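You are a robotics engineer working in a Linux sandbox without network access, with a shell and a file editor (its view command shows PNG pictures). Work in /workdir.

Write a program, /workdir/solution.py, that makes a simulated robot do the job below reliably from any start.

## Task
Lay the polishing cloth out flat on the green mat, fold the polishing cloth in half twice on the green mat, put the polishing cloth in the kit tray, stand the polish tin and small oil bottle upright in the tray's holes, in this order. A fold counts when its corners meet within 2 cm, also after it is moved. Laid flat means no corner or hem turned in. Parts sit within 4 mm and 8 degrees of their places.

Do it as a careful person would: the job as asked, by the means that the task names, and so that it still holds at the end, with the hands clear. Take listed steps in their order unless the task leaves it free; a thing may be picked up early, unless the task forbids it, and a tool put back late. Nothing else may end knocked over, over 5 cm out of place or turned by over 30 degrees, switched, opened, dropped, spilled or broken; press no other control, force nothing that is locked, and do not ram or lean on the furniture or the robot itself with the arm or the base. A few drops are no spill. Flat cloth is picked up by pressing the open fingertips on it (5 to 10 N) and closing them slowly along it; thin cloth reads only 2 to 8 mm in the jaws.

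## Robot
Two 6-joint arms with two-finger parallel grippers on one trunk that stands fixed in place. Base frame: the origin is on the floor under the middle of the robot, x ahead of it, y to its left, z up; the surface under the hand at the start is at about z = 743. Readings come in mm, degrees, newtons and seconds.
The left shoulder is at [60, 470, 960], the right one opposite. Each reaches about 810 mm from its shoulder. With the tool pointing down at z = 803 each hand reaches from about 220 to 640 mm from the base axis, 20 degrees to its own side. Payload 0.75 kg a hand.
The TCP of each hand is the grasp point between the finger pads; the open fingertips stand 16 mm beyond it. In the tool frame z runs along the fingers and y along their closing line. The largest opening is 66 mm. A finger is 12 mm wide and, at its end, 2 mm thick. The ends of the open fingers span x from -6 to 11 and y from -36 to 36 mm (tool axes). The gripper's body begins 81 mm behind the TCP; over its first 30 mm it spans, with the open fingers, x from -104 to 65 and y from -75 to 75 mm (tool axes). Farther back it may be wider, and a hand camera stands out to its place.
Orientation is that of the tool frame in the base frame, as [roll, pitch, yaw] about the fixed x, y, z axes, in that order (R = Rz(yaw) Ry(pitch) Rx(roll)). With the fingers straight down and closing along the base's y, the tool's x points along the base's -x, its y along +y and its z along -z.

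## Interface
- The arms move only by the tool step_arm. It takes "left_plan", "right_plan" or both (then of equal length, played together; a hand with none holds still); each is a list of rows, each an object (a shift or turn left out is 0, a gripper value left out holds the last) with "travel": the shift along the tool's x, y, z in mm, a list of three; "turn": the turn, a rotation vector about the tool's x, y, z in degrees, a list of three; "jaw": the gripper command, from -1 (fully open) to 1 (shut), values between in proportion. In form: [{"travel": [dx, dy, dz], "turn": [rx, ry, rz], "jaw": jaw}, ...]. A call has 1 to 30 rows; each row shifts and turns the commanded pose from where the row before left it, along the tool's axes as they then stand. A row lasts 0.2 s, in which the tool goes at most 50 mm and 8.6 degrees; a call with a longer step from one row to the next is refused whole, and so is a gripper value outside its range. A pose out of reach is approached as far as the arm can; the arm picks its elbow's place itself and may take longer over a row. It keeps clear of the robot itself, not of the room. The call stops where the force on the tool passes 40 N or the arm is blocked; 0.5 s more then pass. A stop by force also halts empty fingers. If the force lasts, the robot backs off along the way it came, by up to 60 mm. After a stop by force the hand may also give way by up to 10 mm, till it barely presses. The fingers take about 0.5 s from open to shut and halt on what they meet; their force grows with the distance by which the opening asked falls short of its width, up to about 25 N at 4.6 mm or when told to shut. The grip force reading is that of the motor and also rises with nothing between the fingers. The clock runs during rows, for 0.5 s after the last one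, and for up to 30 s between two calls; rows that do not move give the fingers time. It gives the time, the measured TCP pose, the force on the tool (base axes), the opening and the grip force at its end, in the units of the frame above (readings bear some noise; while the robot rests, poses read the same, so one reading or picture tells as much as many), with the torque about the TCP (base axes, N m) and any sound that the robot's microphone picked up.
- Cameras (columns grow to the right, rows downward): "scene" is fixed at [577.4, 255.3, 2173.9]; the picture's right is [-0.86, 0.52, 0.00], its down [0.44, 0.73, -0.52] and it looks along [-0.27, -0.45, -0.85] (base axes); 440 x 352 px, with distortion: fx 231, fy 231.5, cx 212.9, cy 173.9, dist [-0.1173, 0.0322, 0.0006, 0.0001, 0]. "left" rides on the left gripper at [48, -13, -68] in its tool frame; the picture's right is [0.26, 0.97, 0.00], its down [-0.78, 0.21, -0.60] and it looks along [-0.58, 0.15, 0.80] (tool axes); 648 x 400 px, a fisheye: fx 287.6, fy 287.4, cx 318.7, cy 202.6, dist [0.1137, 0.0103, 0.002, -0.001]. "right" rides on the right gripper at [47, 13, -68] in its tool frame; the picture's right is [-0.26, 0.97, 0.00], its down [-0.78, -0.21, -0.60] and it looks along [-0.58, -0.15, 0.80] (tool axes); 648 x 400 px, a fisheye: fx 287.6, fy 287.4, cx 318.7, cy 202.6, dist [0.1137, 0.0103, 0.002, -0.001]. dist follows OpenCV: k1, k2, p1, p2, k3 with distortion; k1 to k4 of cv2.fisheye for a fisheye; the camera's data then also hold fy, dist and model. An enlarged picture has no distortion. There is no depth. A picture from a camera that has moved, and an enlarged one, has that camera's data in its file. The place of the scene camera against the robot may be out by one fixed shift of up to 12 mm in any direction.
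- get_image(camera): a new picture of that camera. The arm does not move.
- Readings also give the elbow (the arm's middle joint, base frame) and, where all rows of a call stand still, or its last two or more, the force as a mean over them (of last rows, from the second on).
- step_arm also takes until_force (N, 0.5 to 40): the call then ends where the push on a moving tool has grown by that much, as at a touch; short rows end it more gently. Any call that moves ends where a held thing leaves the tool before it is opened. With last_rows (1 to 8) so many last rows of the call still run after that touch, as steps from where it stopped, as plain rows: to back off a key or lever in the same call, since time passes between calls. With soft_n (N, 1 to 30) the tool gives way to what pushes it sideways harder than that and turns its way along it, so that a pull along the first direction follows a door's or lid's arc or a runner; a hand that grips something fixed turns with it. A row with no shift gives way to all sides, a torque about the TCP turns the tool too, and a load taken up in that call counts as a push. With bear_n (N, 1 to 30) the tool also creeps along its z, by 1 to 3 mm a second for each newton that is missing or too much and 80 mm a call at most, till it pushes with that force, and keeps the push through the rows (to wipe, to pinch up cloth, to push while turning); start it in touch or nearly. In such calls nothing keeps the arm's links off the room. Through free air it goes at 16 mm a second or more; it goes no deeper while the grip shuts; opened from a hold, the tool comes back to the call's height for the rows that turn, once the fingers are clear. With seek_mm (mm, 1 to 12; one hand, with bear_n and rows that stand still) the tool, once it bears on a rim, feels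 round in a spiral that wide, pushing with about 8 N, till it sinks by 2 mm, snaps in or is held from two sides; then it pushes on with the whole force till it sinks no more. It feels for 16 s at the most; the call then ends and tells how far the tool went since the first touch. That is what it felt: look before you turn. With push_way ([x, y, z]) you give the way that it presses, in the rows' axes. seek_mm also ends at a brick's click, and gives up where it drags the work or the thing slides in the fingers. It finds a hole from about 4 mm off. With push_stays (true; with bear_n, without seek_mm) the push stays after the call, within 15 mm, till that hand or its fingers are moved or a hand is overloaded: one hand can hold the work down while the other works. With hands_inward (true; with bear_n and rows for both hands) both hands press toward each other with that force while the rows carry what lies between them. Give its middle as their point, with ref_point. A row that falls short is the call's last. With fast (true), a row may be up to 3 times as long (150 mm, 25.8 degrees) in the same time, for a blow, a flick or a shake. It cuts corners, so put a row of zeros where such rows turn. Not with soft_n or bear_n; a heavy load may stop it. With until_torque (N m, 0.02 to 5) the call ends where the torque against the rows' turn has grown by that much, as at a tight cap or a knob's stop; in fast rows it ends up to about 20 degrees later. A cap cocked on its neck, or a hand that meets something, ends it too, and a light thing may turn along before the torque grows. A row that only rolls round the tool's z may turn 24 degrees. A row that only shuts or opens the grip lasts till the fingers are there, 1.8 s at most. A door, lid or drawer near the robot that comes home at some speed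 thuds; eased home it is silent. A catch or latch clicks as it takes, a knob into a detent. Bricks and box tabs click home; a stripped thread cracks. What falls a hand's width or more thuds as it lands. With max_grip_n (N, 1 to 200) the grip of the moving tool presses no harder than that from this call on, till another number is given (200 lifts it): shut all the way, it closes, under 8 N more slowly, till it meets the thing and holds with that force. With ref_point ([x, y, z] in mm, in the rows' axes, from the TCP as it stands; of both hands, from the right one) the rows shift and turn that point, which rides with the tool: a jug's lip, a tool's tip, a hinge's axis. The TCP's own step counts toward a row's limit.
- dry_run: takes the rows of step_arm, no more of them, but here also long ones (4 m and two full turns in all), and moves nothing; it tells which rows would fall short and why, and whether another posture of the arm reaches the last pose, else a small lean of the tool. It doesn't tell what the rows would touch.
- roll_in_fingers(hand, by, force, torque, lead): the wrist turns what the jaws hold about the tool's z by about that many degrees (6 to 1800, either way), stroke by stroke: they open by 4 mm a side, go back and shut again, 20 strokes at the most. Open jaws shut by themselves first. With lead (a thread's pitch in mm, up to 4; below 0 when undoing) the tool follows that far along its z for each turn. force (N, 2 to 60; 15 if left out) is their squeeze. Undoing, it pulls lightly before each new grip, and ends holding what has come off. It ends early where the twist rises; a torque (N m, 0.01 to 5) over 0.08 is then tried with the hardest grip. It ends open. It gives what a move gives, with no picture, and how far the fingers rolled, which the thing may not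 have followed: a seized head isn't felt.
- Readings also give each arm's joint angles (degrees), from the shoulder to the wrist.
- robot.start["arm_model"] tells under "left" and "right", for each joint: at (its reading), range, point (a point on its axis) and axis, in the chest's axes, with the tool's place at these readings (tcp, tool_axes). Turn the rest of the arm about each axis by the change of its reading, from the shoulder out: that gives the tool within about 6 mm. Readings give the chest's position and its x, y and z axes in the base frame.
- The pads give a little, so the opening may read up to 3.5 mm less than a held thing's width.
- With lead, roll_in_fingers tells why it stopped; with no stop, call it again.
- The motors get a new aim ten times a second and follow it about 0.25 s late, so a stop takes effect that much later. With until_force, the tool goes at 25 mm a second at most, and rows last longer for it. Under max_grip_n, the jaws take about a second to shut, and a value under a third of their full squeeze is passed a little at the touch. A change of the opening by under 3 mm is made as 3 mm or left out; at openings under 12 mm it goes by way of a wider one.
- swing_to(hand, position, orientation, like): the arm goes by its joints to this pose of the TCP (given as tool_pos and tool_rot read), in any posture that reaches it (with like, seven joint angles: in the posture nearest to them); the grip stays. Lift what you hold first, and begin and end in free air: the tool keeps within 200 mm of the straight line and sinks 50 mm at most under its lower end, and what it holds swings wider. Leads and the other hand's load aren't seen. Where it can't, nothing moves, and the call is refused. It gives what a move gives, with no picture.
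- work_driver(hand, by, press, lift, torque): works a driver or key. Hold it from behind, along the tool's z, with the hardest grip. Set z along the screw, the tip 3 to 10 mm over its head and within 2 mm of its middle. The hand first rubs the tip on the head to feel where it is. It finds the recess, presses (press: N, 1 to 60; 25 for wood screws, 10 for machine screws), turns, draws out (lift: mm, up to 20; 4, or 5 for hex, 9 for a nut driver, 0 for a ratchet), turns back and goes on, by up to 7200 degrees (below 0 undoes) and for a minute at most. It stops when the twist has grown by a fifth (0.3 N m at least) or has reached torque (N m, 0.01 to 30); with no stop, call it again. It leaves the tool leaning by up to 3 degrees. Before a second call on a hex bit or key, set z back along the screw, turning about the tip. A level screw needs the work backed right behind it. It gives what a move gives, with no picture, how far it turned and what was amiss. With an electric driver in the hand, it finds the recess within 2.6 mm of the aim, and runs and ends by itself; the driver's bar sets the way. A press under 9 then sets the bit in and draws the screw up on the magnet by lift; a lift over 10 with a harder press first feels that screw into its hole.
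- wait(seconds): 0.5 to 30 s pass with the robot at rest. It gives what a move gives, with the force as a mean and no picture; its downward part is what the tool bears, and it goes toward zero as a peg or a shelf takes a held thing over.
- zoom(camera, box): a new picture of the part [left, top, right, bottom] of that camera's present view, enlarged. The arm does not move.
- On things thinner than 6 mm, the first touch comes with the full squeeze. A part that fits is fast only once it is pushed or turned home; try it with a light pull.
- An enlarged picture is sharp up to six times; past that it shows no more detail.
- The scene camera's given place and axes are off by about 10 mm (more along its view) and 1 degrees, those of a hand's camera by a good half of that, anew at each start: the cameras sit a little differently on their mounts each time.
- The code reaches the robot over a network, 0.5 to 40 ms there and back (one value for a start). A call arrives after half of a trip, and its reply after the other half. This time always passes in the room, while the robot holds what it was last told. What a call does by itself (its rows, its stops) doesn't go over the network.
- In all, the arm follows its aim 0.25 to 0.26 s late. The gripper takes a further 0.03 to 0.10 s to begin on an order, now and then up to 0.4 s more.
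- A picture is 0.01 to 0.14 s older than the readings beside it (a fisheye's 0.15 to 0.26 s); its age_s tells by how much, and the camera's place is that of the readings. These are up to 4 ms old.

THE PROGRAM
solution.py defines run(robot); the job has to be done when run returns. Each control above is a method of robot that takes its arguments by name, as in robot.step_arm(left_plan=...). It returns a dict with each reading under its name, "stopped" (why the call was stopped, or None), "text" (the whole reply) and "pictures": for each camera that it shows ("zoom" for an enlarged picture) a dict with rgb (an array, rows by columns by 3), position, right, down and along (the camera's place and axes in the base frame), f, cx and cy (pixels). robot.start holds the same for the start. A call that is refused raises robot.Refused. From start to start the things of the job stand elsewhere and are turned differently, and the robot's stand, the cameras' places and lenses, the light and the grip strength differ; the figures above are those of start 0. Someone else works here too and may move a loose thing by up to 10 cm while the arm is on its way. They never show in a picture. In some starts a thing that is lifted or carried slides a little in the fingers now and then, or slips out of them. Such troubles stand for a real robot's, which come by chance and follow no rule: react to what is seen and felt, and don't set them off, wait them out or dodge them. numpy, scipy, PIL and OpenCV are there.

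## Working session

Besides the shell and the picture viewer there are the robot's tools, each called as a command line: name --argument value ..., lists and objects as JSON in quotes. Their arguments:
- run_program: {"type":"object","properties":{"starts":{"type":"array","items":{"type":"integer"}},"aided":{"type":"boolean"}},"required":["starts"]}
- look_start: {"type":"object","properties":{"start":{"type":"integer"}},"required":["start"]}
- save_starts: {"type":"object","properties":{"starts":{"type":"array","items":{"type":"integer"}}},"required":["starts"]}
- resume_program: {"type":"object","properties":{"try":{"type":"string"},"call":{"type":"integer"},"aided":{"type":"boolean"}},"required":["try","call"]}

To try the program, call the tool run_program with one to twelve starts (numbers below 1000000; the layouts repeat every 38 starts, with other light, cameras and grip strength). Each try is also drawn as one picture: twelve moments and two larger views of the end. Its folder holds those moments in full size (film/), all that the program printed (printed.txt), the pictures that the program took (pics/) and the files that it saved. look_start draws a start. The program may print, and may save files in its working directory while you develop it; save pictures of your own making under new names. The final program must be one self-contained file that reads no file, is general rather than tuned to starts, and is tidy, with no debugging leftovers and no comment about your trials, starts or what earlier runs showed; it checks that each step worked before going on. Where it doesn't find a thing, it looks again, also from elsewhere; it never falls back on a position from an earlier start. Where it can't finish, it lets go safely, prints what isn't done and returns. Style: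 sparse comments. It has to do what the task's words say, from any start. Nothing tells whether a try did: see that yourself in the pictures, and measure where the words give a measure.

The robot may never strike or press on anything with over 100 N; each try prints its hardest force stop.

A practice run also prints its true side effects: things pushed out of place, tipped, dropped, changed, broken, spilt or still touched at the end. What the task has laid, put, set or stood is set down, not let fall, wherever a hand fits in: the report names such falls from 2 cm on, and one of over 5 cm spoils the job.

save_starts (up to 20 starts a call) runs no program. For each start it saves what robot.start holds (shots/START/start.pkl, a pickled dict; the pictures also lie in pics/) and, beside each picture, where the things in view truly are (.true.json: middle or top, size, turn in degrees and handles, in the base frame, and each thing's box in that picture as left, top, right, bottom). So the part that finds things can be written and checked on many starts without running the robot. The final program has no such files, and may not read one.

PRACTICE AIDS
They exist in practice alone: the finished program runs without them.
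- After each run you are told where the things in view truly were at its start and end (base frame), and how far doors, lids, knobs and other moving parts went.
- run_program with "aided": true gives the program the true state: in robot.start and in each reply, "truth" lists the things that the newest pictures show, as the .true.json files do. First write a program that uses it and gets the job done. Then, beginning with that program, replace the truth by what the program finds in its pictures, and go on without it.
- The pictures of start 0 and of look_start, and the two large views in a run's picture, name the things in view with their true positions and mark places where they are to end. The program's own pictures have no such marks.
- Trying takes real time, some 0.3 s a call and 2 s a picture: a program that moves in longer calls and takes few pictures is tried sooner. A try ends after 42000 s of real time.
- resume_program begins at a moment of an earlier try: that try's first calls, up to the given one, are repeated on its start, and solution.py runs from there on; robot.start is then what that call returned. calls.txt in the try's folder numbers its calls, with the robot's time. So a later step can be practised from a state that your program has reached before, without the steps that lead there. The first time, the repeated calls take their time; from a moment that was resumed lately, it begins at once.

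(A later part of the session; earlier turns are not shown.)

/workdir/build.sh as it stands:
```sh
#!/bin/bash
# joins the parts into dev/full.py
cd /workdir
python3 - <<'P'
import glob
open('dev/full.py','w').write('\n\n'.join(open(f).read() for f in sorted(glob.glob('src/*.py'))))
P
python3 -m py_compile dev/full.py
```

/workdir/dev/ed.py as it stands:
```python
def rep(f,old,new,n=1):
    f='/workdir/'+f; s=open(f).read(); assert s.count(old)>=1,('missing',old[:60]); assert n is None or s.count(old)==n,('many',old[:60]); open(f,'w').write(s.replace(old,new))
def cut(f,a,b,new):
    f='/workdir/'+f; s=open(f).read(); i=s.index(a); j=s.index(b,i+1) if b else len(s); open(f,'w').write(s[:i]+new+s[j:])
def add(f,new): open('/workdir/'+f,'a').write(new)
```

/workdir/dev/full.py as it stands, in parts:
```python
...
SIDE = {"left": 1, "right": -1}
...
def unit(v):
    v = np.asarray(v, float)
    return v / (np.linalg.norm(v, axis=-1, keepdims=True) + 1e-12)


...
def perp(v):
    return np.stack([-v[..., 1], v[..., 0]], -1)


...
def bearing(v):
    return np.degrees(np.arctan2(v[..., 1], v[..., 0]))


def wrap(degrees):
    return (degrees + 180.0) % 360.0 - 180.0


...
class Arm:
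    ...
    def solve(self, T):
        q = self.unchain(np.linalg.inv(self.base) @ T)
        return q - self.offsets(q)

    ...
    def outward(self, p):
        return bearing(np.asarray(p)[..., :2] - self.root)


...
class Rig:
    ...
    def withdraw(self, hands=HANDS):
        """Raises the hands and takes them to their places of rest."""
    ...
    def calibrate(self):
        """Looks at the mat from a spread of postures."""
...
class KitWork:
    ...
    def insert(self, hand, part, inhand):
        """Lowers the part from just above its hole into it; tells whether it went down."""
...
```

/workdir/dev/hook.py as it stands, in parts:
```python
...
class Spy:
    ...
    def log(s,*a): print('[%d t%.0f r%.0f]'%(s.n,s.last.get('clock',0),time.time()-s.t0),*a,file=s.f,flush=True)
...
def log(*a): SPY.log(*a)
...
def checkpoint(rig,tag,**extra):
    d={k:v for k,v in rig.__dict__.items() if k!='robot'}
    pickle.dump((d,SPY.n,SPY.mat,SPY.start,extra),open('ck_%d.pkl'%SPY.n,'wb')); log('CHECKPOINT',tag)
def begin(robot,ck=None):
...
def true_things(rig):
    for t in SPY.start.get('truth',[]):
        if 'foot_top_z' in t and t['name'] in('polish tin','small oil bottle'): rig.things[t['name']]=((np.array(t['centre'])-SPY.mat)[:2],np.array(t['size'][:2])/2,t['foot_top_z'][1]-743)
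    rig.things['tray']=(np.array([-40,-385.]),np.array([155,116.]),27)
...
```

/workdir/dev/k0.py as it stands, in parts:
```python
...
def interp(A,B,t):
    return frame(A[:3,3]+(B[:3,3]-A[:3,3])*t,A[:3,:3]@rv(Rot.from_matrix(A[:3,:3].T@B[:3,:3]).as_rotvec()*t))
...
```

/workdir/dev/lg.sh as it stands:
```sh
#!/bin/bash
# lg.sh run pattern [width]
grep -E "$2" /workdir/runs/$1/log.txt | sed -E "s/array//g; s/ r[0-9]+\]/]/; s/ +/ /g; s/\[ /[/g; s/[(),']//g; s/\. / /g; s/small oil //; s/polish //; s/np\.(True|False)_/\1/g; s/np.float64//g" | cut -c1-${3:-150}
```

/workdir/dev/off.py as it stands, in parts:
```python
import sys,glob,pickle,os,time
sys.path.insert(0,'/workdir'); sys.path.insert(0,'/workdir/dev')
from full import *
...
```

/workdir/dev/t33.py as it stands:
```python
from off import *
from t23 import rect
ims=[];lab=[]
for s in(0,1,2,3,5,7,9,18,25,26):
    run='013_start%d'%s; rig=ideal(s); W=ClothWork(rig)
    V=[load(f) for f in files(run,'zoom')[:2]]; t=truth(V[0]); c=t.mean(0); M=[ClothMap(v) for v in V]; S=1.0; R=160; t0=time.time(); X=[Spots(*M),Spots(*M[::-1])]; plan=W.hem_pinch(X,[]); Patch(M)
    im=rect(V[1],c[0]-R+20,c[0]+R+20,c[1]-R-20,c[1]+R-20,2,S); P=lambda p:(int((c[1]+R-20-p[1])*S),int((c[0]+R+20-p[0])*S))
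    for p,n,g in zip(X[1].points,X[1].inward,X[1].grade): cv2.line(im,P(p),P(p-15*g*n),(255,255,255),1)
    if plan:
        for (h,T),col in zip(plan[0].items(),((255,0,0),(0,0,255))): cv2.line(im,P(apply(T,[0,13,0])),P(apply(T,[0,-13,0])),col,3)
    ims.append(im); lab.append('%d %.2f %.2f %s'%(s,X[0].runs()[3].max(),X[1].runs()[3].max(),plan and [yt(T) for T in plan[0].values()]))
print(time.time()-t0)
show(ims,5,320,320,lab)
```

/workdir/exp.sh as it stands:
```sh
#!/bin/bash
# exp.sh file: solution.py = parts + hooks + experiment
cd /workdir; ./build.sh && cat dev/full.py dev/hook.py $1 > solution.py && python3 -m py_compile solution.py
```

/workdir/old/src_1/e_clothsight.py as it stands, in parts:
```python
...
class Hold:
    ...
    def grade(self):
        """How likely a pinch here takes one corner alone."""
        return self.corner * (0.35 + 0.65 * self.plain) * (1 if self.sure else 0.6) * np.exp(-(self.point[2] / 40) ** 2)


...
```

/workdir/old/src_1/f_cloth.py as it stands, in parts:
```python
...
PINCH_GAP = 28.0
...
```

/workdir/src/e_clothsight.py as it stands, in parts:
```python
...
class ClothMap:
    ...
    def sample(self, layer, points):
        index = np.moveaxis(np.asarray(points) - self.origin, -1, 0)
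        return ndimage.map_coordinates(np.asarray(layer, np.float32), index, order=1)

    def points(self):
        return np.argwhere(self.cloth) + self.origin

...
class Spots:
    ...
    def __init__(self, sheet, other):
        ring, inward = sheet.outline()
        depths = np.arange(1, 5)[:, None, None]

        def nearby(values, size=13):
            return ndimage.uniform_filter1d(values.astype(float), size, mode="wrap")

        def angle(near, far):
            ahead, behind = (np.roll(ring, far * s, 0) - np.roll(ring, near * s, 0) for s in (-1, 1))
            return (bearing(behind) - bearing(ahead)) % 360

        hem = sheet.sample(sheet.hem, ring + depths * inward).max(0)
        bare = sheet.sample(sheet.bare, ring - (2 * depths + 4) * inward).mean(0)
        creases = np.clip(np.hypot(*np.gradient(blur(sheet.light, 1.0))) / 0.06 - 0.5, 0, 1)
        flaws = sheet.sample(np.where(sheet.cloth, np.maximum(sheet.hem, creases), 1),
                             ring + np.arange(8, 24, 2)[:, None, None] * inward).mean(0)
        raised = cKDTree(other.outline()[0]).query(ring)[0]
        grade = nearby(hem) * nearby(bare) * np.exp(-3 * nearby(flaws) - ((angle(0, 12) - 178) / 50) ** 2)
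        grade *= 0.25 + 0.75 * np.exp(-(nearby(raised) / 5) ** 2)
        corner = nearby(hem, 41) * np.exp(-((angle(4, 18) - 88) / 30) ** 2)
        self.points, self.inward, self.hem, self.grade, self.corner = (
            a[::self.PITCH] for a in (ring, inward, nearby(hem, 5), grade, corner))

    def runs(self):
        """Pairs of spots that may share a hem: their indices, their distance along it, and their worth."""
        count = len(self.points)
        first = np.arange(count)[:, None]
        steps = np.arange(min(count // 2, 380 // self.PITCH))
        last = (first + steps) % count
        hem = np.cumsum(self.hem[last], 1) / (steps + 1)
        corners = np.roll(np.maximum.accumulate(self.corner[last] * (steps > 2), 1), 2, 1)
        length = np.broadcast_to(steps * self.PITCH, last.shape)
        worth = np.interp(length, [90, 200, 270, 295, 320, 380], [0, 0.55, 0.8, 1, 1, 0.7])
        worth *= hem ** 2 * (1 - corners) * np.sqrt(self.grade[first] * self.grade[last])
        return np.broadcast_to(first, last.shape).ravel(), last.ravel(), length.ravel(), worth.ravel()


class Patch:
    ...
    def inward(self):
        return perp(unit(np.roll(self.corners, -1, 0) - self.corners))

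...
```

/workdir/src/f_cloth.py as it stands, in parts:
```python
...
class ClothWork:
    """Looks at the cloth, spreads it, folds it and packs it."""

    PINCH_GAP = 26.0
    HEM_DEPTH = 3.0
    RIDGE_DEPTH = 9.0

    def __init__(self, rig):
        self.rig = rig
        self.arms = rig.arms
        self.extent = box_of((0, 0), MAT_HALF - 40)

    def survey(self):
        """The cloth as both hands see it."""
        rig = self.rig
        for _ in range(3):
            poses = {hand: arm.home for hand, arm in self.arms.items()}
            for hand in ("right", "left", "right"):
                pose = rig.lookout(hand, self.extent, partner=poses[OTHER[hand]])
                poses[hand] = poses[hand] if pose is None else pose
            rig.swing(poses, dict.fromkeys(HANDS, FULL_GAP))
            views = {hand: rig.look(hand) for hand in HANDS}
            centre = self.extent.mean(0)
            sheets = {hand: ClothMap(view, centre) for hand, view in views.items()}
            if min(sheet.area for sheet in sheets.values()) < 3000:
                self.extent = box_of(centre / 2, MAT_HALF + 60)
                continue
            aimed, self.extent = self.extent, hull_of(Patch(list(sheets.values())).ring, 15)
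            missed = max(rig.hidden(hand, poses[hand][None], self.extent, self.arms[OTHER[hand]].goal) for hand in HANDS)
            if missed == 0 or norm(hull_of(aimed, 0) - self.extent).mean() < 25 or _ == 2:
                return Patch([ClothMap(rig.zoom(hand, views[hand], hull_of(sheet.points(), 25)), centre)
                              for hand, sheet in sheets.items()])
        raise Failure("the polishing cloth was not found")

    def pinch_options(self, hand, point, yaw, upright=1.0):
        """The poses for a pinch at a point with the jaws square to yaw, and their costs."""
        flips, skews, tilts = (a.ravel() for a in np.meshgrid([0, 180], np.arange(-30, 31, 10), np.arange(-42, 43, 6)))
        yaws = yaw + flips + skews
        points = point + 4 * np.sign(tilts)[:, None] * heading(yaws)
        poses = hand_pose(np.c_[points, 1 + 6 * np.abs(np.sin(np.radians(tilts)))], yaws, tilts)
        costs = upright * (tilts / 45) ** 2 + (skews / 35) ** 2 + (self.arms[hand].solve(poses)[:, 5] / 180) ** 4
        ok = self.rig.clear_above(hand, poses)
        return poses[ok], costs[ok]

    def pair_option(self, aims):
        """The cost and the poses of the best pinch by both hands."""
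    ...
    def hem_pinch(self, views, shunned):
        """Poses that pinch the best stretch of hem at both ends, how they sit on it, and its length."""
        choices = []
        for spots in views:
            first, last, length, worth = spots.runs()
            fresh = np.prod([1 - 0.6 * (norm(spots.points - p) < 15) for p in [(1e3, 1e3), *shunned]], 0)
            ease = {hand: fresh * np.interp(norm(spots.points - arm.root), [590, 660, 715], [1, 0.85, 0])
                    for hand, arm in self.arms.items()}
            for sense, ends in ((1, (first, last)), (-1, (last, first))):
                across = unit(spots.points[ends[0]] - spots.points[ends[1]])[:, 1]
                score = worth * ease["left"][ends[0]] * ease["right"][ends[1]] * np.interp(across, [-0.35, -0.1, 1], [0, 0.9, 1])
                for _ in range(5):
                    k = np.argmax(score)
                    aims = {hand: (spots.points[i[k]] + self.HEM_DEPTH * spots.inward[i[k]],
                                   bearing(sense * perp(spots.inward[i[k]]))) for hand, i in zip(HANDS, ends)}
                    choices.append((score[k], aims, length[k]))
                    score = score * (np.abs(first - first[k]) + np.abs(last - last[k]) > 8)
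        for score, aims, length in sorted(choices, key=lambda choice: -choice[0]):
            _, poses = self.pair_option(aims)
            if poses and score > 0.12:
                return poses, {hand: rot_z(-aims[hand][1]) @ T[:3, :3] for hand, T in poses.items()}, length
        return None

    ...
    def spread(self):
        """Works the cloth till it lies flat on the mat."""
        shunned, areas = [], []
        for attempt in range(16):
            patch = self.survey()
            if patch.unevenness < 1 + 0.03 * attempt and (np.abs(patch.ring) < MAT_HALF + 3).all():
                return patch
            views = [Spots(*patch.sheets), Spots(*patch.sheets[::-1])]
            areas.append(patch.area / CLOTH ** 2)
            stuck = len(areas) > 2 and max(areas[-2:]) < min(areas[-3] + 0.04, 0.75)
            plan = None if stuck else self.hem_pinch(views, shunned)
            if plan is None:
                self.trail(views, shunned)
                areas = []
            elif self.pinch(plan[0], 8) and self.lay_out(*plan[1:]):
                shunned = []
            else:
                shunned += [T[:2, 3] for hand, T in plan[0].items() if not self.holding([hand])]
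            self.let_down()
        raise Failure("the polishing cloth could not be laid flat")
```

View /workdir/pics/a.png

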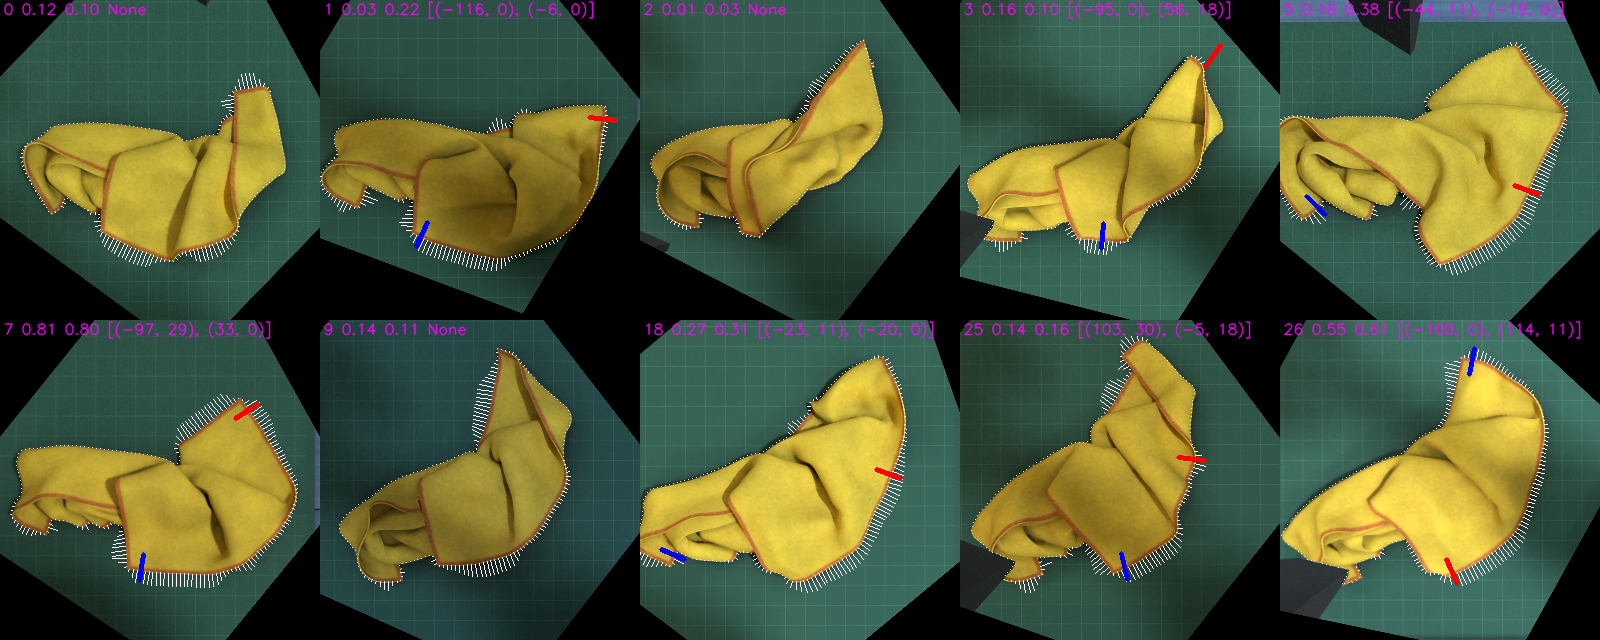

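```bash
cd /workdir && cat > /tmp/p.py <<'E'
import sys; sys.path.insert(0,'/workdir/dev')
from ed import *
f='src/e_clothsight.py'
rep(f,'''        self.points, self.inward, self.hem, self.grade, self.corner = (
            a[::self.PITCH] for a in (ring, inward, nearby(hem, 5), grade, corner))''','''        notch = np.clip((angle(2, 14) - 200) / 70, 0, 0.85)
        self.points, self.inward, self.hem, self.grade, self.corner, self.notch = (
            a[::self.PITCH] for a in (ring, inward, nearby(hem, 5), grade, corner, notch))''')
rep(f,'''        corners = np.roll(np.maximum.accumulate(self.corner[last] * (steps > 2), 1), 2, 1)
''','''        breaks = np.roll(np.maximum.accumulate(np.maximum(self.corner, self.notch)[last] * (steps > 2), 1), 2, 1)
''')
rep(f,"hem ** 2 * (1 - corners)","hem ** 1.5 * (1 - breaks)")
f='src/f_cloth.py'
rep(f,'''    def pinch_options(self, hand, point, yaw, upright=1.0):
        """The poses for a pinch at a point with the jaws square to yaw, and their costs."""
''','''    def pinch_options(self, hand, point, yaw, turn=0.0, upright=1.0):
        """The poses for a pinch at a point with the jaws square to yaw, and their costs.

        The hand is to turn by so much afterwards, on its way to the front of the mat."""
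        arm = self.arms[hand]
''')
rep(f,'''        costs = upright * (tilts / 45) ** 2 + (skews / 35) ** 2 + (self.arms[hand].solve(poses)[:, 5] / 180) ** 4
''','''        rolls = wrap(yaws - arm.outward(point)) + np.c_[[0, turn + arm.outward(point) + SIDE[hand] * 50]]
        costs = upright * (tilts / 45) ** 2 + (skews / 35) ** 2 + ((rolls / 160) ** 8).sum(0)
''')
rep(f,'''                across = unit(spots.points[ends[0]] - spots.points[ends[1]])[:, 1]
                score = worth * ease["left"][ends[0]] * ease["right"][ends[1]] * np.interp(across, [-0.35, -0.1, 1], [0, 0.9, 1])
''','''                turns = wrap(90 - bearing(spots.points[ends[0]] - spots.points[ends[1]]))
                score = worth * ease["left"][ends[0]] * ease["right"][ends[1]] * np.interp(np.abs(turns), [0, 75, 115], [1, 0.9, 0])
''')
rep(f,"bearing(sense * perp(spots.inward[i[k]]))) for hand","bearing(sense * perp(spots.inward[i[k]])), turns[k]) for hand")
rep(f,'''            _, poses = self.pair_option(aims)
            if poses and score > 0.12:''','''            cost, poses = self.pair_option(aims)
            if cost < 2.5 and score > 0.02:''')
rep(f,"for _ in range(3):\n            poses = {hand: arm.home","for spare in (2, 1, 0):\n            poses = {hand: arm.home")
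rep(f,"or _ == 2:","or not spare:")
E
python3 /tmp/p.py && ./build.sh && cd dev && python3 t33.py
```

```text
0.20557904243469238
```

View /workdir/pics/a.png

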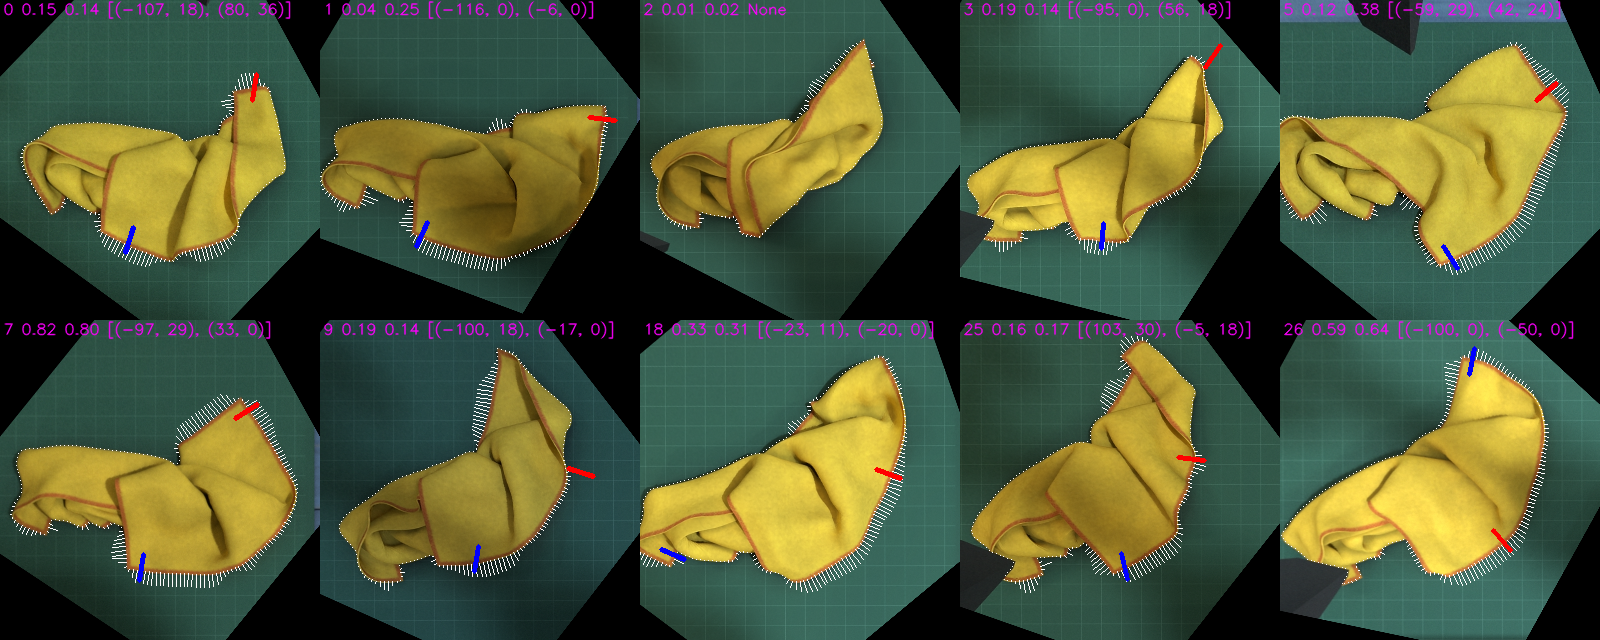

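```bash
cd /workdir && cat > /tmp/p.py <<'E'
import sys; sys.path.insert(0,'/workdir/dev')
from ed import *
f='src/e_clothsight.py'
rep(f,'''        grade *= 0.25 + 0.75 * np.exp(-(nearby(raised) / 5) ** 2)
''','''        grade *= (0.25 + 0.75 * np.exp(-(nearby(raised) / 5) ** 2)) * (1 - nearby(other.sample(other.bare, ring + 5 * inward)))
''')
rep(f,"np.sqrt(self.grade[first] * self.grade[last])","np.sqrt(np.abs(self.grade[first] * self.grade[last]))")
rep(f,"hem ** 1.5","np.abs(hem) ** 1.5")
f='src/f_cloth.py'
rep(f,"for attempt in range(16):","for attempt in range(self.TRIES):")
rep(f,"    PINCH_GAP = 26.0\n","    TRIES = 16\n    PINCH_GAP = 26.0\n")
E
python3 /tmp/p.py; cat > dev/e15.py <<'E'
@guarded
def run(robot):
    global SNAP
    SNAP=False
    rig=begin(robot); rig.calibrate(); true_things(rig); W=ClothWork(rig); W.TRIES=4
    try: W.spread(); print('flat')
    except Failure as e: log(traceback.format_exc()[-600:]); print(e); rig.withdraw(); W.survey()
    checkpoint(rig,'flat')
E
./exp.sh dev/e15.py; cat dev/dry.py | head -40
```

```text
# kinematic stand-in for resumed experiments: dry.py run  (exec solution.py; pictures are the start's)
import sys,os,pickle,glob,types,numpy as np
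os.makedirs('/tmp/dry',exist_ok=True); os.chdir('/tmp/dry')
G={'__name__':'sol'}; exec(compile(open('/workdir/solution.py').read(),'/workdir/solution.py','exec'),G)
meta=pickle.load(open(sorted(f for f in glob.glob('/workdir/runs/%s/v/*.pkl'%sys.argv[1]) if int(os.path.basename(f)[:4])<=int(sys.argv[2]))[-1],'rb'))
class R:
    start={}; Refused=Exception
    def __getattr__(s,n):
        def f(**k):
            r={'stopped':None,'truth':meta['truth']}; spy=G['SPY']
            for h in('left','right'):
                for row in k.get(h+'_plan',[]):
                    assert np.linalg.norm(row['travel'])<=50 and np.linalg.norm(row['turn'])<=8.6,row
                    if 'jaw' in row: spy.rig.arms[h].gap=max(2,33*(1-row['jaw']))
                spy.rig.arms[h].joints=spy.rig.arms[h].goal.copy()
            if 'camera' in k: r['pictures']={('zoom' if n=='zoom' else k['camera']):dict(spy.start['pictures'][k['camera']],rgb=np.zeros((400,648,3),np.uint8))}
            return r
        return f
G['run'](R()); print(open('log.txt').read()[-int(sys.argv[3]) if len(sys.argv)>3 else -500:])
```

run_program --starts '[0,1,2,3,5,7,9,18,25,26]' --aided true

```text
start 0: the program ran to its end; ended at 105 s after 79 calls; force stops 0; side effects: none; picture: runs/027_start0/film.png
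truly, at the start (base frame, mm): polishing cloth middle [527.0, -31.0, 758.0], its own corners [[487.0, 74.0, 751.0], [524.0, -35.0, 744.0], [611.0, -105.0, 747.0], [472.0, 26.0, 749.0]], 24% lying open; green mat top [493.0, -19.0, 743.0], turned -90.0 degrees; kit tray top [414.0, -404.0, 745.0], turned -90.0 degrees; polish tin middle [313.0, 280.0, 754.0], turned -92.0 degrees; small oil bottle middle [448.0, 271.0, 777.0], turned 172.0 degrees; kit tray middle [453.0, -404.0, 755.0], turned -90.0 degrees
truly, at the end (base frame, mm): polishing cloth middle [708.0, -15.0, 758.0], its own corners [[667.0, 115.0, 744.0], [709.0, -164.0, 744.0], [731.0, -90.0, 766.0], [704.0, 150.0, 746.0]], 25% lying open; green mat top [493.0, -19.0, 743.0], turned -90.0 degrees; kit tray top [414.0, -404.0, 745.0], turned -90.0 degrees; polish tin middle [313.0, 280.0, 754.0], turned -92.0 degrees; small oil bottle middle [448.0, 271.0, 777.0], turned 172.0 degrees; teal dowel middle [554.0, -749.0, 783.0], turned -90.0 degrees; teal dowel middle [516.0, -749.0, 783.0], turned -90.0 degrees; teal dowel middle [478.0, -749.0, 783.0], turned -90.0 degrees; teal dowel middle [440.0, -749.0, 783.0], turned -90.0 degrees; kit tray middle [453.0, -404.0, 755.0], turned -90.0 degrees; dowel holder middle [478.0, -749.0, 751.0], turned -90.0 degrees; teal dowel middle [402.0, -749.0, 783.0], turned -90.0 degrees; toy paint can middle [858.0, -619.0, 775.0], turned -103.0 degrees; enamel can middle [878.0, -519.0, 767.0], turned -81.0 degrees; rattle leaflet middle [797.0, -909.0, 873.0], turned -90.0 degrees; teak offcut middle [868.0, -379.0, 751.0], turned -102.0 degrees
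the polishing cloth is out of reach
EXC Failure('the polishing cloth was not found')

start 1: the program ran to its end; ended at 140 s after 85 calls; force stops 0; side effects: none; picture: runs/027_start1/film.png
truly, at the start (base frame, mm): polishing cloth middle [370.0, 15.0, 760.0], its own corners [[332.0, 120.0, 744.0], [368.0, 17.0, 744.0], [432.0, -127.0, 744.0], [307.0, 67.0, 744.0]], 27% lying open; green mat top [393.0, 81.0, 743.0], turned -90.0 degrees; kit tray top [314.0, -304.0, 745.0], turned -90.0 degrees; polish tin middle [351.0, 391.0, 754.0], turned -119.0 degrees; small oil bottle middle [595.0, 386.0, 777.0], turned -56.0 degrees; four-slot shelf middle [383.0, 780.0, 746.0], turned -90.0 degrees; three-slot shelf middle [473.0, 780.0, 746.0], turned -90.0 degrees; kit tray middle [353.0, -304.0, 755.0], turned -90.0 degrees; sample fob middle [554.0, 766.0, 760.0], turned -90.0 degrees; sample fob middle [554.0, 719.0, 760.0], turned -90.0 degrees; yellow sample disc middle [602.0, 731.0, 773.0], turned -90.0 degrees; red sample disc middle [602.0, 789.0, 773.0], turned -90.0 degrees; sample holder middle [578.0, 790.0, 748.0], turned -90.0 degrees
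truly, at the end (base frame, mm): polishing cloth middle [429.0, 8.0, 748.0], its own corners [[582.0, 149.0, 744.0], [567.0, -85.0, 744.0], [281.0, -71.0, 744.0], [270.0, 111.0, 744.0]], 62% lying open; green mat top [393.0, 81.0, 743.0], turned -90.0 degrees; kit tray top [314.0, -304.0, 745.0], turned -90.0 degrees; polish tin middle [351.0, 391.0, 754.0], turned -119.0 degrees; small oil bottle middle [595.0, 386.0, 777.0], turned -56.0 degrees; kit tray middle [353.0, -304.0, 755.0], turned -90.0 degrees
EXC Refused('row 14 steps farther than a row can; nothing moved')

start 2: the program ran to its end; ended at 53 s after 45 calls; force stops 0; side effects: none; picture: runs/027_start2/film.png
truly, at the start (base frame, mm): polishing cloth middle [461.0, 38.0, 761.0], its own corners [[397.0, 115.0, 745.0], [430.0, 17.0, 744.0], [559.0, -60.0, 744.0], [391.0, 71.0, 749.0]], 19% lying open; green mat top [443.0, 31.0, 743.0], turned -90.0 degrees; kit tray top [364.0, -354.0, 745.0], turned -90.0 degrees; polish tin middle [328.0, 341.0, 754.0], turned 94.0 degrees; small oil bottle middle [399.0, 339.0, 777.0], turned 99.0 degrees; kit tray middle [403.0, -354.0, 755.0], turned -90.0 degrees
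truly, at the end (base frame, mm): polishing cloth middle [461.0, 38.0, 761.0], its own corners [[397.0, 115.0, 745.0], [430.0, 17.0, 744.0], [559.0, -60.0, 744.0], [391.0, 71.0, 749.0]], 19% lying open; green mat top [443.0, 31.0, 743.0], turned -90.0 degrees; kit tray top [364.0, -354.0, 745.0], turned -90.0 degrees; polish tin middle [328.0, 341.0, 754.0], turned 94.0 degrees; small oil bottle middle [399.0, 339.0, 777.0], turned 99.0 degrees; kit tray middle [403.0, -354.0, 755.0], turned -90.0 degrees
no clear way for the arms

start 3: the program ran to its end; ended at 63 s after 46 calls; force stops 0; side effects: care cloth is still touched; picture: runs/027_start3/film.png
truly, at the start (base frame, mm): polishing cloth middle [380.0, 110.0, 761.0], its own corners [[317.0, 189.0, 744.0], [388.0, 115.0, 744.0], [488.0, 10.0, 744.0], [319.0, 130.0, 748.0]], 21% lying open; green mat top [443.0, 131.0, 743.0], turned -90.0 degrees; kit tray top [364.0, -254.0, 745.0], turned -90.0 degrees; polish tin middle [497.0, 422.0, 754.0], turned 90.0 degrees; small oil bottle middle [262.0, 423.0, 777.0], turned -114.0 degrees; kit tray middle [403.0, -254.0, 755.0], turned -90.0 degrees
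truly, at the end (base frame, mm): polishing cloth middle [466.0, -73.0, 781.0], its own corners [[425.0, 63.0, 744.0], [476.0, -71.0, 744.0], [526.0, -172.0, 924.0], [444.0, -36.0, 784.0]], 21% lying open; green mat top [443.0, 131.0, 743.0], turned -90.0 degrees; kit tray top [364.0, -254.0, 745.0], turned -90.0 degrees; polish tin middle [497.0, 422.0, 754.0], turned 90.0 degrees; small oil bottle middle [262.0, 423.0, 777.0], turned -114.0 degrees; kit tray middle [403.0, -254.0, 755.0], turned -90.0 degrees; teak offcut middle [818.0, -229.0, 751.0], turned -102.0 degrees; enamel can middle [828.0, -369.0, 767.0], turned -81.0 degrees
a move was out of reach or in the way of something
EXC Failure('an arm was stopped on its way')

start 5: the program ran to its end; ended at 222 s after 127 calls; force stops 0; side effects: none; picture: runs/027_start5/film.png
truly, at the start (base frame, mm): polishing cloth middle [582.0, -43.0, 759.0], its own corners [[525.0, 72.0, 744.0], [584.0, -44.0, 744.0], [669.0, -143.0, 744.0], [479.0, -66.0, 744.0]], 30% lying open; green mat top [493.0, -19.0, 743.0], turned -90.0 degrees; kit tray top [414.0, -404.0, 745.0], turned -90.0 degrees; polish tin middle [427.0, 292.0, 754.0], turned 145.0 degrees; small oil bottle middle [528.0, 276.0, 777.0], turned 164.0 degrees; kit tray middle [453.0, -404.0, 755.0], turned -90.0 degrees
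truly, at the end (base frame, mm): polishing cloth middle [603.0, -71.0, 754.0], its own corners [[733.0, -162.0, 741.0], [654.0, -157.0, 744.0], [490.0, -31.0, 749.0], [545.0, -44.0, 747.0]], 42% lying open; green mat top [493.0, -19.0, 743.0], turned -90.0 degrees; kit tray top [414.0, -404.0, 745.0], turned -90.0 degrees; polish tin middle [427.0, 292.0, 754.0], turned 145.0 degrees; small oil bottle middle [528.0, 276.0, 777.0], turned 164.0 degrees; kit tray middle [453.0, -404.0, 755.0], turned -90.0 degrees
the polishing cloth could not be laid flat

start 7: the program ran to its end; ended at 124 s after 79 calls; force stops 0; side effects: none; picture: runs/027_start7/film.png
truly, at the start (base frame, mm): polishing cloth middle [419.0, -140.0, 759.0], its own corners [[383.0, -40.0, 744.0], [418.0, -135.0, 744.0], [520.0, -235.0, 744.0], [349.0, -121.0, 744.0]], 27% lying open; green mat top [393.0, -69.0, 743.0], turned -90.0 degrees; kit tray top [314.0, -454.0, 745.0], turned -90.0 degrees; polish tin middle [251.0, 242.0, 754.0], turned 137.0 degrees; small oil bottle middle [504.0, 246.0, 777.0], turned 69.0 degrees; kit tray middle [353.0, -454.0, 755.0], turned -90.0 degrees
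truly, at the end (base frame, mm): polishing cloth middle [435.0, -46.0, 744.0], its own corners [[588.0, 128.0, 745.0], [600.0, -190.0, 744.0], [282.0, -221.0, 744.0], [277.0, 91.0, 744.0]], 97% lying open; green mat top [393.0, -69.0, 743.0], turned -90.0 degrees; kit tray top [314.0, -454.0, 745.0], turned -90.0 degrees; polish tin middle [251.0, 242.0, 754.0], turned 137.0 degrees; small oil bottle middle [504.0, 246.0, 777.0], turned 69.0 degrees
flat

start 9: the program ran to its end; ended at 192 s after 106 calls; force stops 0; side effects: none; picture: runs/027_start9/film.png
truly, at the start (base frame, mm): polishing cloth middle [453.0, 56.0, 759.0], its own corners [[372.0, 121.0, 744.0], [456.0, 43.0, 744.0], [599.0, 23.0, 753.0], [383.0, 73.0, 768.0]], 25% lying open; green mat top [443.0, 31.0, 743.0], turned -90.0 degrees; kit tray top [364.0, -354.0, 745.0], turned -90.0 degrees; polish tin middle [422.0, 354.0, 754.0], turned -35.0 degrees; small oil bottle middle [260.0, 338.0, 777.0], turned 52.0 degrees; kit tray middle [403.0, -354.0, 755.0], turned -90.0 degrees
truly, at the end (base frame, mm): polishing cloth middle [439.0, -17.0, 744.0], its own corners [[278.0, 142.0, 749.0], [600.0, 142.0, 750.0], [603.0, -180.0, 744.0], [281.0, -175.0, 744.0]], 98% lying open; green mat top [443.0, 31.0, 743.0], turned -90.0 degrees; kit tray top [364.0, -354.0, 745.0], turned -90.0 degrees; polish tin middle [422.0, 354.0, 754.0], turned -35.0 degrees; small oil bottle middle [260.0, 338.0, 777.0], turned 52.0 degrees; kit tray middle [403.0, -354.0, 755.0], turned -90.0 degrees
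flat

start 18: the program ran to its end; ended at 134 s after 95 calls; force stops 0; side effects: none; picture: runs/027_start18/film.png
truly, at the start (base frame, mm): polishing cloth middle [522.0, -119.0, 756.0], its own corners [[451.0, -15.0, 744.0], [534.0, -125.0, 744.0], [637.0, -224.0, 744.0], [450.0, -128.0, 744.0]], 28% lying open; green mat top [543.0, -69.0, 743.0], turned -90.0 degrees; kit tray top [464.0, -454.0, 745.0], turned -90.0 degrees; polish tin middle [521.0, 280.0, 754.0], turned -161.0 degrees; small oil bottle middle [559.0, 208.0, 777.0], turned 171.0 degrees; four-slot shelf middle [533.0, 630.0, 746.0], turned -90.0 degrees; three-slot shelf middle [623.0, 630.0, 746.0], turned -90.0 degrees; kit tray middle [503.0, -454.0, 755.0], turned -90.0 degrees; sample fob middle [704.0, 616.0, 760.0], turned -90.0 degrees; sample fob middle [704.0, 569.0, 760.0], turned -90.0 degrees; sample holder middle [728.0, 640.0, 748.0], turned -90.0 degrees; red sample disc middle [752.0, 639.0, 773.0], turned -90.0 degrees; yellow sample disc middle [752.0, 581.0, 773.0], turned -90.0 degrees
truly, at the end (base frame, mm): polishing cloth middle [383.0, -304.0, 759.0], its own corners [[316.0, -190.0, 744.0], [457.0, -259.0, 744.0], [532.0, -407.0, 746.0], [402.0, -351.0, 768.0]], 38% lying open; green mat top [543.0, -69.0, 743.0], turned -90.0 degrees; kit tray top [464.0, -454.0, 745.0], turned -90.0 degrees; polish tin middle [521.0, 280.0, 754.0], turned -161.0 degrees; small oil bottle middle [559.0, 208.0, 777.0], turned 171.0 degrees; kit tray middle [503.0, -454.0, 755.0], turned -90.0 degrees
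a move was out of reach or in the way of something

start 25: the program ran to its end; ended at 66 s after 47 calls; force stops 0; side effects: care cloth is still touched; picture: runs/027_start25/film.png
truly, at the start (base frame, mm): polishing cloth middle [459.0, 85.0, 756.0], its own corners [[372.0, 138.0, 744.0], [453.0, 63.0, 744.0], [587.0, 59.0, 749.0], [372.0, 69.0, 744.0]], 25% lying open; green mat top [493.0, 81.0, 743.0], turned -90.0 degrees; kit tray top [414.0, -304.0, 745.0], turned -90.0 degrees; polish tin middle [329.0, 388.0, 754.0], turned 165.0 degrees; small oil bottle middle [512.0, 371.0, 777.0], turned 117.0 degrees
truly, at the end (base frame, mm): polishing cloth middle [493.0, -86.0, 785.0], its own corners [[444.0, 48.0, 744.0], [484.0, -92.0, 744.0], [514.0, -121.0, 804.0], [445.0, -91.0, 766.0]], 18% lying open; green mat top [493.0, 81.0, 743.0], turned -90.0 degrees; kit tray top [414.0, -304.0, 745.0], turned -90.0 degrees; polish tin middle [329.0, 388.0, 754.0], turned 165.0 degrees; small oil bottle middle [512.0, 371.0, 777.0], turned 117.0 degrees; kit tray middle [453.0, -304.0, 755.0], turned -90.0 degrees; teak offcut middle [868.0, -279.0, 751.0], turned -102.0 degrees
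a move was out of reach or in the way of something
EXC Failure('an arm was stopped on its way')

start 26: the program ran to its end; ended at 160 s after 89 calls; force stops 0; side effects: none; picture: runs/027_start26/film.png
truly, at the start (base frame, mm): polishing cloth middle [347.0, 136.0, 759.0], its own corners [[265.0, 191.0, 744.0], [342.0, 139.0, 744.0], [487.0, 90.0, 744.0], [275.0, 114.0, 744.0]], 27% lying open; green mat top [393.0, 131.0, 743.0], turned -90.0 degrees; kit tray top [314.0, -254.0, 745.0], turned -90.0 degrees; polish tin middle [280.0, 436.0, 754.0], turned 155.0 degrees; small oil bottle middle [506.0, 416.0, 777.0], turned 86.0 degrees; kit tray middle [353.0, -254.0, 755.0], turned -90.0 degrees
truly, at the end (base frame, mm): polishing cloth middle [430.0, 82.0, 744.0], its own corners [[268.0, -78.0, 747.0], [279.0, 233.0, 754.0], [591.0, 249.0, 744.0], [589.0, -72.0, 744.0]], 97% lying open; green mat top [393.0, 131.0, 743.0], turned -90.0 degrees; kit tray top [314.0, -254.0, 745.0], turned -90.0 degrees; polish tin middle [280.0, 436.0, 754.0], turned 155.0 degrees; small oil bottle middle [506.0, 416.0, 777.0], turned 86.0 degrees; kit tray middle [353.0, -254.0, 755.0], turned -90.0 degrees
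flat
```

```bash
cd /workdir; for s in 0 1 2 3 5 7 9 18 25 26; do echo == $s; dev/lg.sh 027_start$s 'patch|pinch |lay_out |trail |STOP|INFEAS' 185 | sed -E 's/\[\[.*\]\]//'; done
```

```text
== 0
[34 t41] patch u15.28 [136 288 183 112.] b [12 20 32 12.] r23 s55 a0.24 [9 29 56 90.]  0.24
[38 t51] STOP stopped in row 8 left hand: the held thing left the tool; the commanded pose is now the measured one
[41 t54] pinch True [2.0 1.5] [l [-26 27 2] -109 18 r [121 -108 3] 78 29]
[48 t72] lay_out True 320 273 [27.7 27.9]
[66 t89] patch u16.45 [96 304 129 309.] b [21 22 15 36.] r22 s54 a0.28 [100 22 26 98.]  0.25
== 1
[38 t46] patch u13.53 [145 292 137 192.] b [25 4 23 17.] r33 s61 a0.28 [63 17 49 100.]  0.27
[45 t68] pinch True [1.8 1.6] [l [-89 -29 2] -116 11 r [-76 -176 1] -44 6]
[53 t91] lay_out True 168 163 [28.0 27.8]
[66 t107] patch u9.84 [330 223 317 188.] b [1 12 1 6.] r14 s8 a0.63 [32 94 100 100.]  0.62
[72 t126] STOP stopped in row 2 left hand: the held thing left the tool; the commanded pose is now the measured one
[72 t126] pinch False [0.0 1.6] [l [23 49 1] 7 0 r [-113 -117 1] 90 0]
[84 t138] patch u9.81 [330 221 317 189.] b [3 11 1 7.] r14 s7 a0.63 [32 94 100 99.]  0.62
== 2
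[38 t43] patch u17.70 [78 254 121 204.] b [10 3 9 26.] r29 s51 a0.19 [18 38 38 28.]  0.19
[45 t52] patch u17.67 [79 256 121 201.] b [10 3 10 24.] r28 s51 a0.19 [18 36 40 29.]  0.19
== 3
[38 t42] patch u16.27 [98 282 119 195.] b [16 4 19 34.] r29 s51 a0.21 [16 6 41 75.]  0.21
[44 t59] pinch True [2.0 2.0] [l [-121 -9 1] -90 0 r [56 -120 2] 38 18]
[44 t59] INFEASIBLE rows [30] of 36 apart 27 [left [204.2 61.3 336.3] [34.7 37  38.4 -27.8 67  -49.1] m2 r64 right [228.4 -173.2 336.3] [44.4 47.9 41.2 -69.1 37  -178.3] m-8 r62]
[46 t63] STOP stopped in row 6 left hand: the held thing left the tool; the commanded pose is now the measured one
== 5
[38 t45] patch u10.16 [184 289 184 289.] b [72 24 18 89.] r80 s91 a0.32 [100 29 74 86.]  0.3
[44 t61] pinch True [2.0 1.5] [l [-6 -58 4] -69 36 r [153 -157 3] 40 24]
[53 t86] lay_out True 216 230 [28.1 28.1]
[66 t103] patch u4.01 [324 320 322 324.] b [44 6 2 11.] r33 s11 a0.96 [88 100 100 91.]  0.95
[72 t121] STOP stopped in row 2 left hand: the held thing left the tool; the commanded pose is now the measured one
[72 t121] pinch False [0.0 1.5] [l [-133 151 1] 0 0 r [-198 -77 1] 97 0]
[84 t134] patch u4.09 [324 318 322 321.] b [45 6 2 12.] r33 s10 a0.96 [89 100 100 91.]  0.94
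[90 t154] STOP stopped in row 2 left hand: the held thing left the tool; the commanded pose is now the measured one
[90 t154] pinch False [0.0 1.5] [l [-117 151 1] 6 0 r [-206 -79 1] 108 0]
[102 t168] patch u4.21 [324 318 322 323.] b [46 6 2 14.] r34 s10 a0.96 [89 100 100 91.]  0.94
[106 t180] STOP stopped in row 8 right hand: the held thing left the tool; the commanded pose is now the measured one
[109 t183] pinch True [0.6 1.5] [l [-150 149 1] 1 0 r [-211 -82 1] 115 0]
[111 t192] lay_out False 292 264 [0.3 1.5]
[127 t221] patch u13.83 [132 283 142 393.] b [26 14 9 28.] r39 s42 a0.42 [32 18 100 39.]  0.42
== 7
[38 t46] patch u11.48 [165 275 165 275.] b [35 29 26 84.] r76 s82 a0.27 [100 37 52 100.]  0.27
[44 t58] pinch False [1.9 0.0] [l [-43 -68 3] -98 29 r [113 -170 1] 35 0]
[56 t71] patch u11.66 [163 277 163 277.] b [37 28 26 82.] r74 s81 a0.28 [100 36 52 99.]  0.27
[62 t88] pinch True [1.9 1.5] [l [-43 -61 3] -104 29 r [103 -182 1] 38 0]
[70 t112] lay_out True 288 287 [28.5 27.7]
[79 t123] patch u0.74 [323 318 321 324.] b [3 5 2 8.] r6 s6 a0.98 [100 100 100 97.]  0.97
== 9
[38 t44] patch u12.30 [154 258 154 258.] b [53 4 14 74.] r59 s76 a0.24 [50 39 39 90.]  0.25
[44 t62] STOP stopped in row 2 left hand: the held thing left the tool; the commanded pose is now the measured one
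[44 t62] pinch False [0.0 1.8] [l [-54 28 3] -89 24 r [34 -73 1] -16 6]
[56 t77] patch u11.45 [166 260 166 260.] b [61 5 14 72.] r63 s81 a0.26 [43 41 46 93.]  0.26
[60 t93] STOP stopped in row 7 left hand: the held thing left the tool; the commanded pose is now the measured one
[63 t96] pinch True [1.8 1.8] [l [-60 10 4] -80 36 r [14 -74 1] -9 0]
[71 t120] lay_out True 132 130 [27.6 28.1]
[84 t135] patch u11.45 [335 203 314 166.] b [5 1 1 0.] r26 s12 a0.57 [29 100 100 91.]  0.56
[90 t159] pinch True [1.3 1.6] [l [141 69 2] -8 18 r [-148 53 2] 0 11]
[97 t180] lay_out True 292 302 [28.1 27.8]
[106 t191] patch u0.64 [322 326 324 327.] b [6 0 4 3.] r5 s8 a1.00 [98 100 100 100.]  0.98
== 18
[38 t44] patch u12.11 [157 300 157 300.] b [67 4 28 87.] r62 s77 a0.29 [86 21 50 84.]  0.28
[43 t57] STOP stopped in row 1 right hand: the held thing left the tool; the commanded pose is now the measured one
[44 t58] pinch False [0.0 0.0] [l [-83 61 2] -103 18 r [-4 -161 1] -17 0]
[54 t68] patch u12.02 [158 317 158 317.] b [73 5 26 90.] r66 s78 a0.31 [94 22 48 93.]  0.3
[58 t84] STOP stopped in row 7 right hand: the held thing left the tool; the commanded pose is now the measured one
[61 t87] STOP stopped in row 2 right hand: the held thing left the tool; the commanded pose is now the measured one
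[61 t87] pinch False [1.6 0.0] [l [-78 -10 3] -33 29 r [10 -169 1] -20 0]
[73 t101] patch u12.41 [152 309 152 309.] b [64 6 26 85.] r62 s75 a0.31 [97 22 51 95.]  0.3
[79 t116] pinch True [65.8 0.8] [r [-106 -72 1] 114 0]
[79 t116] INFEASIBLE rows [40] of 72 apart -5 [right [-46.7 143.8 430.3] [39.4 39.4 38  61.7 49.6 -29 ] m-1 r46]
[95 t134] patch u10.82 [249 306 249 306.] b [85 5 30 119.] r88 s115 a0.40 [100 90 62 62.]  0.38
== 25
[38 t44] patch u12.08 [157 269 157 269.] b [66 7 15 73.] r67 s78 a0.25 [18 36 49 93.]  0.25
[45 t62] pinch True [1.5 1.9] [l [-113 -23 3] 105 30 r [-5 -91 2] -4 18]
[45 t62] INFEASIBLE rows [25] of 30 apart 35 [left [181  3.5 344.3] [31.1 40.8 41.1 7.4 37.9 95.7] m3 r46 right [189.3 -113.9 344.3] [42.4 48.1 41.9 -72.4 25.5 -179.9] m-10 r60]
[47 t66] STOP stopped in row 8 left hand: the held thing left the tool; the commanded pose is now the measured one
== 26
[38 t45] patch u11.88 [160 271 160 271.] b [47 16 9 81.] r76 s78 a0.27 [83 34 46 83.]  0.27
[46 t79] pinch True [1.6 1.9] [l [88 -49 1] -98 0 r [-89 -82 1] -54 0]
[53 t102] lay_out True 244 230 [27.8 28.5]
[66 t117] patch u0.73 [318 316 326 324.] b [8 2 4 2.] r6 s7 a0.99 [100 100 100 100.]  0.96
[70 t126] STOP stopped in row 7 right hand: the held thing left the tool; the commanded pose is now the measured one
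[73 t129] pinch True [1.8 1.4] [l [204 28 2] -80 18 r [188 -257 2] 87 11]
[80 t149] lay_out True 296 302 [28.1 27.6]
[89 t159] patch u0.61 [321 325 323 327.] b [3 7 2 3.] r5 s6 a0.99 [100 97 98 98.]  0.97
```

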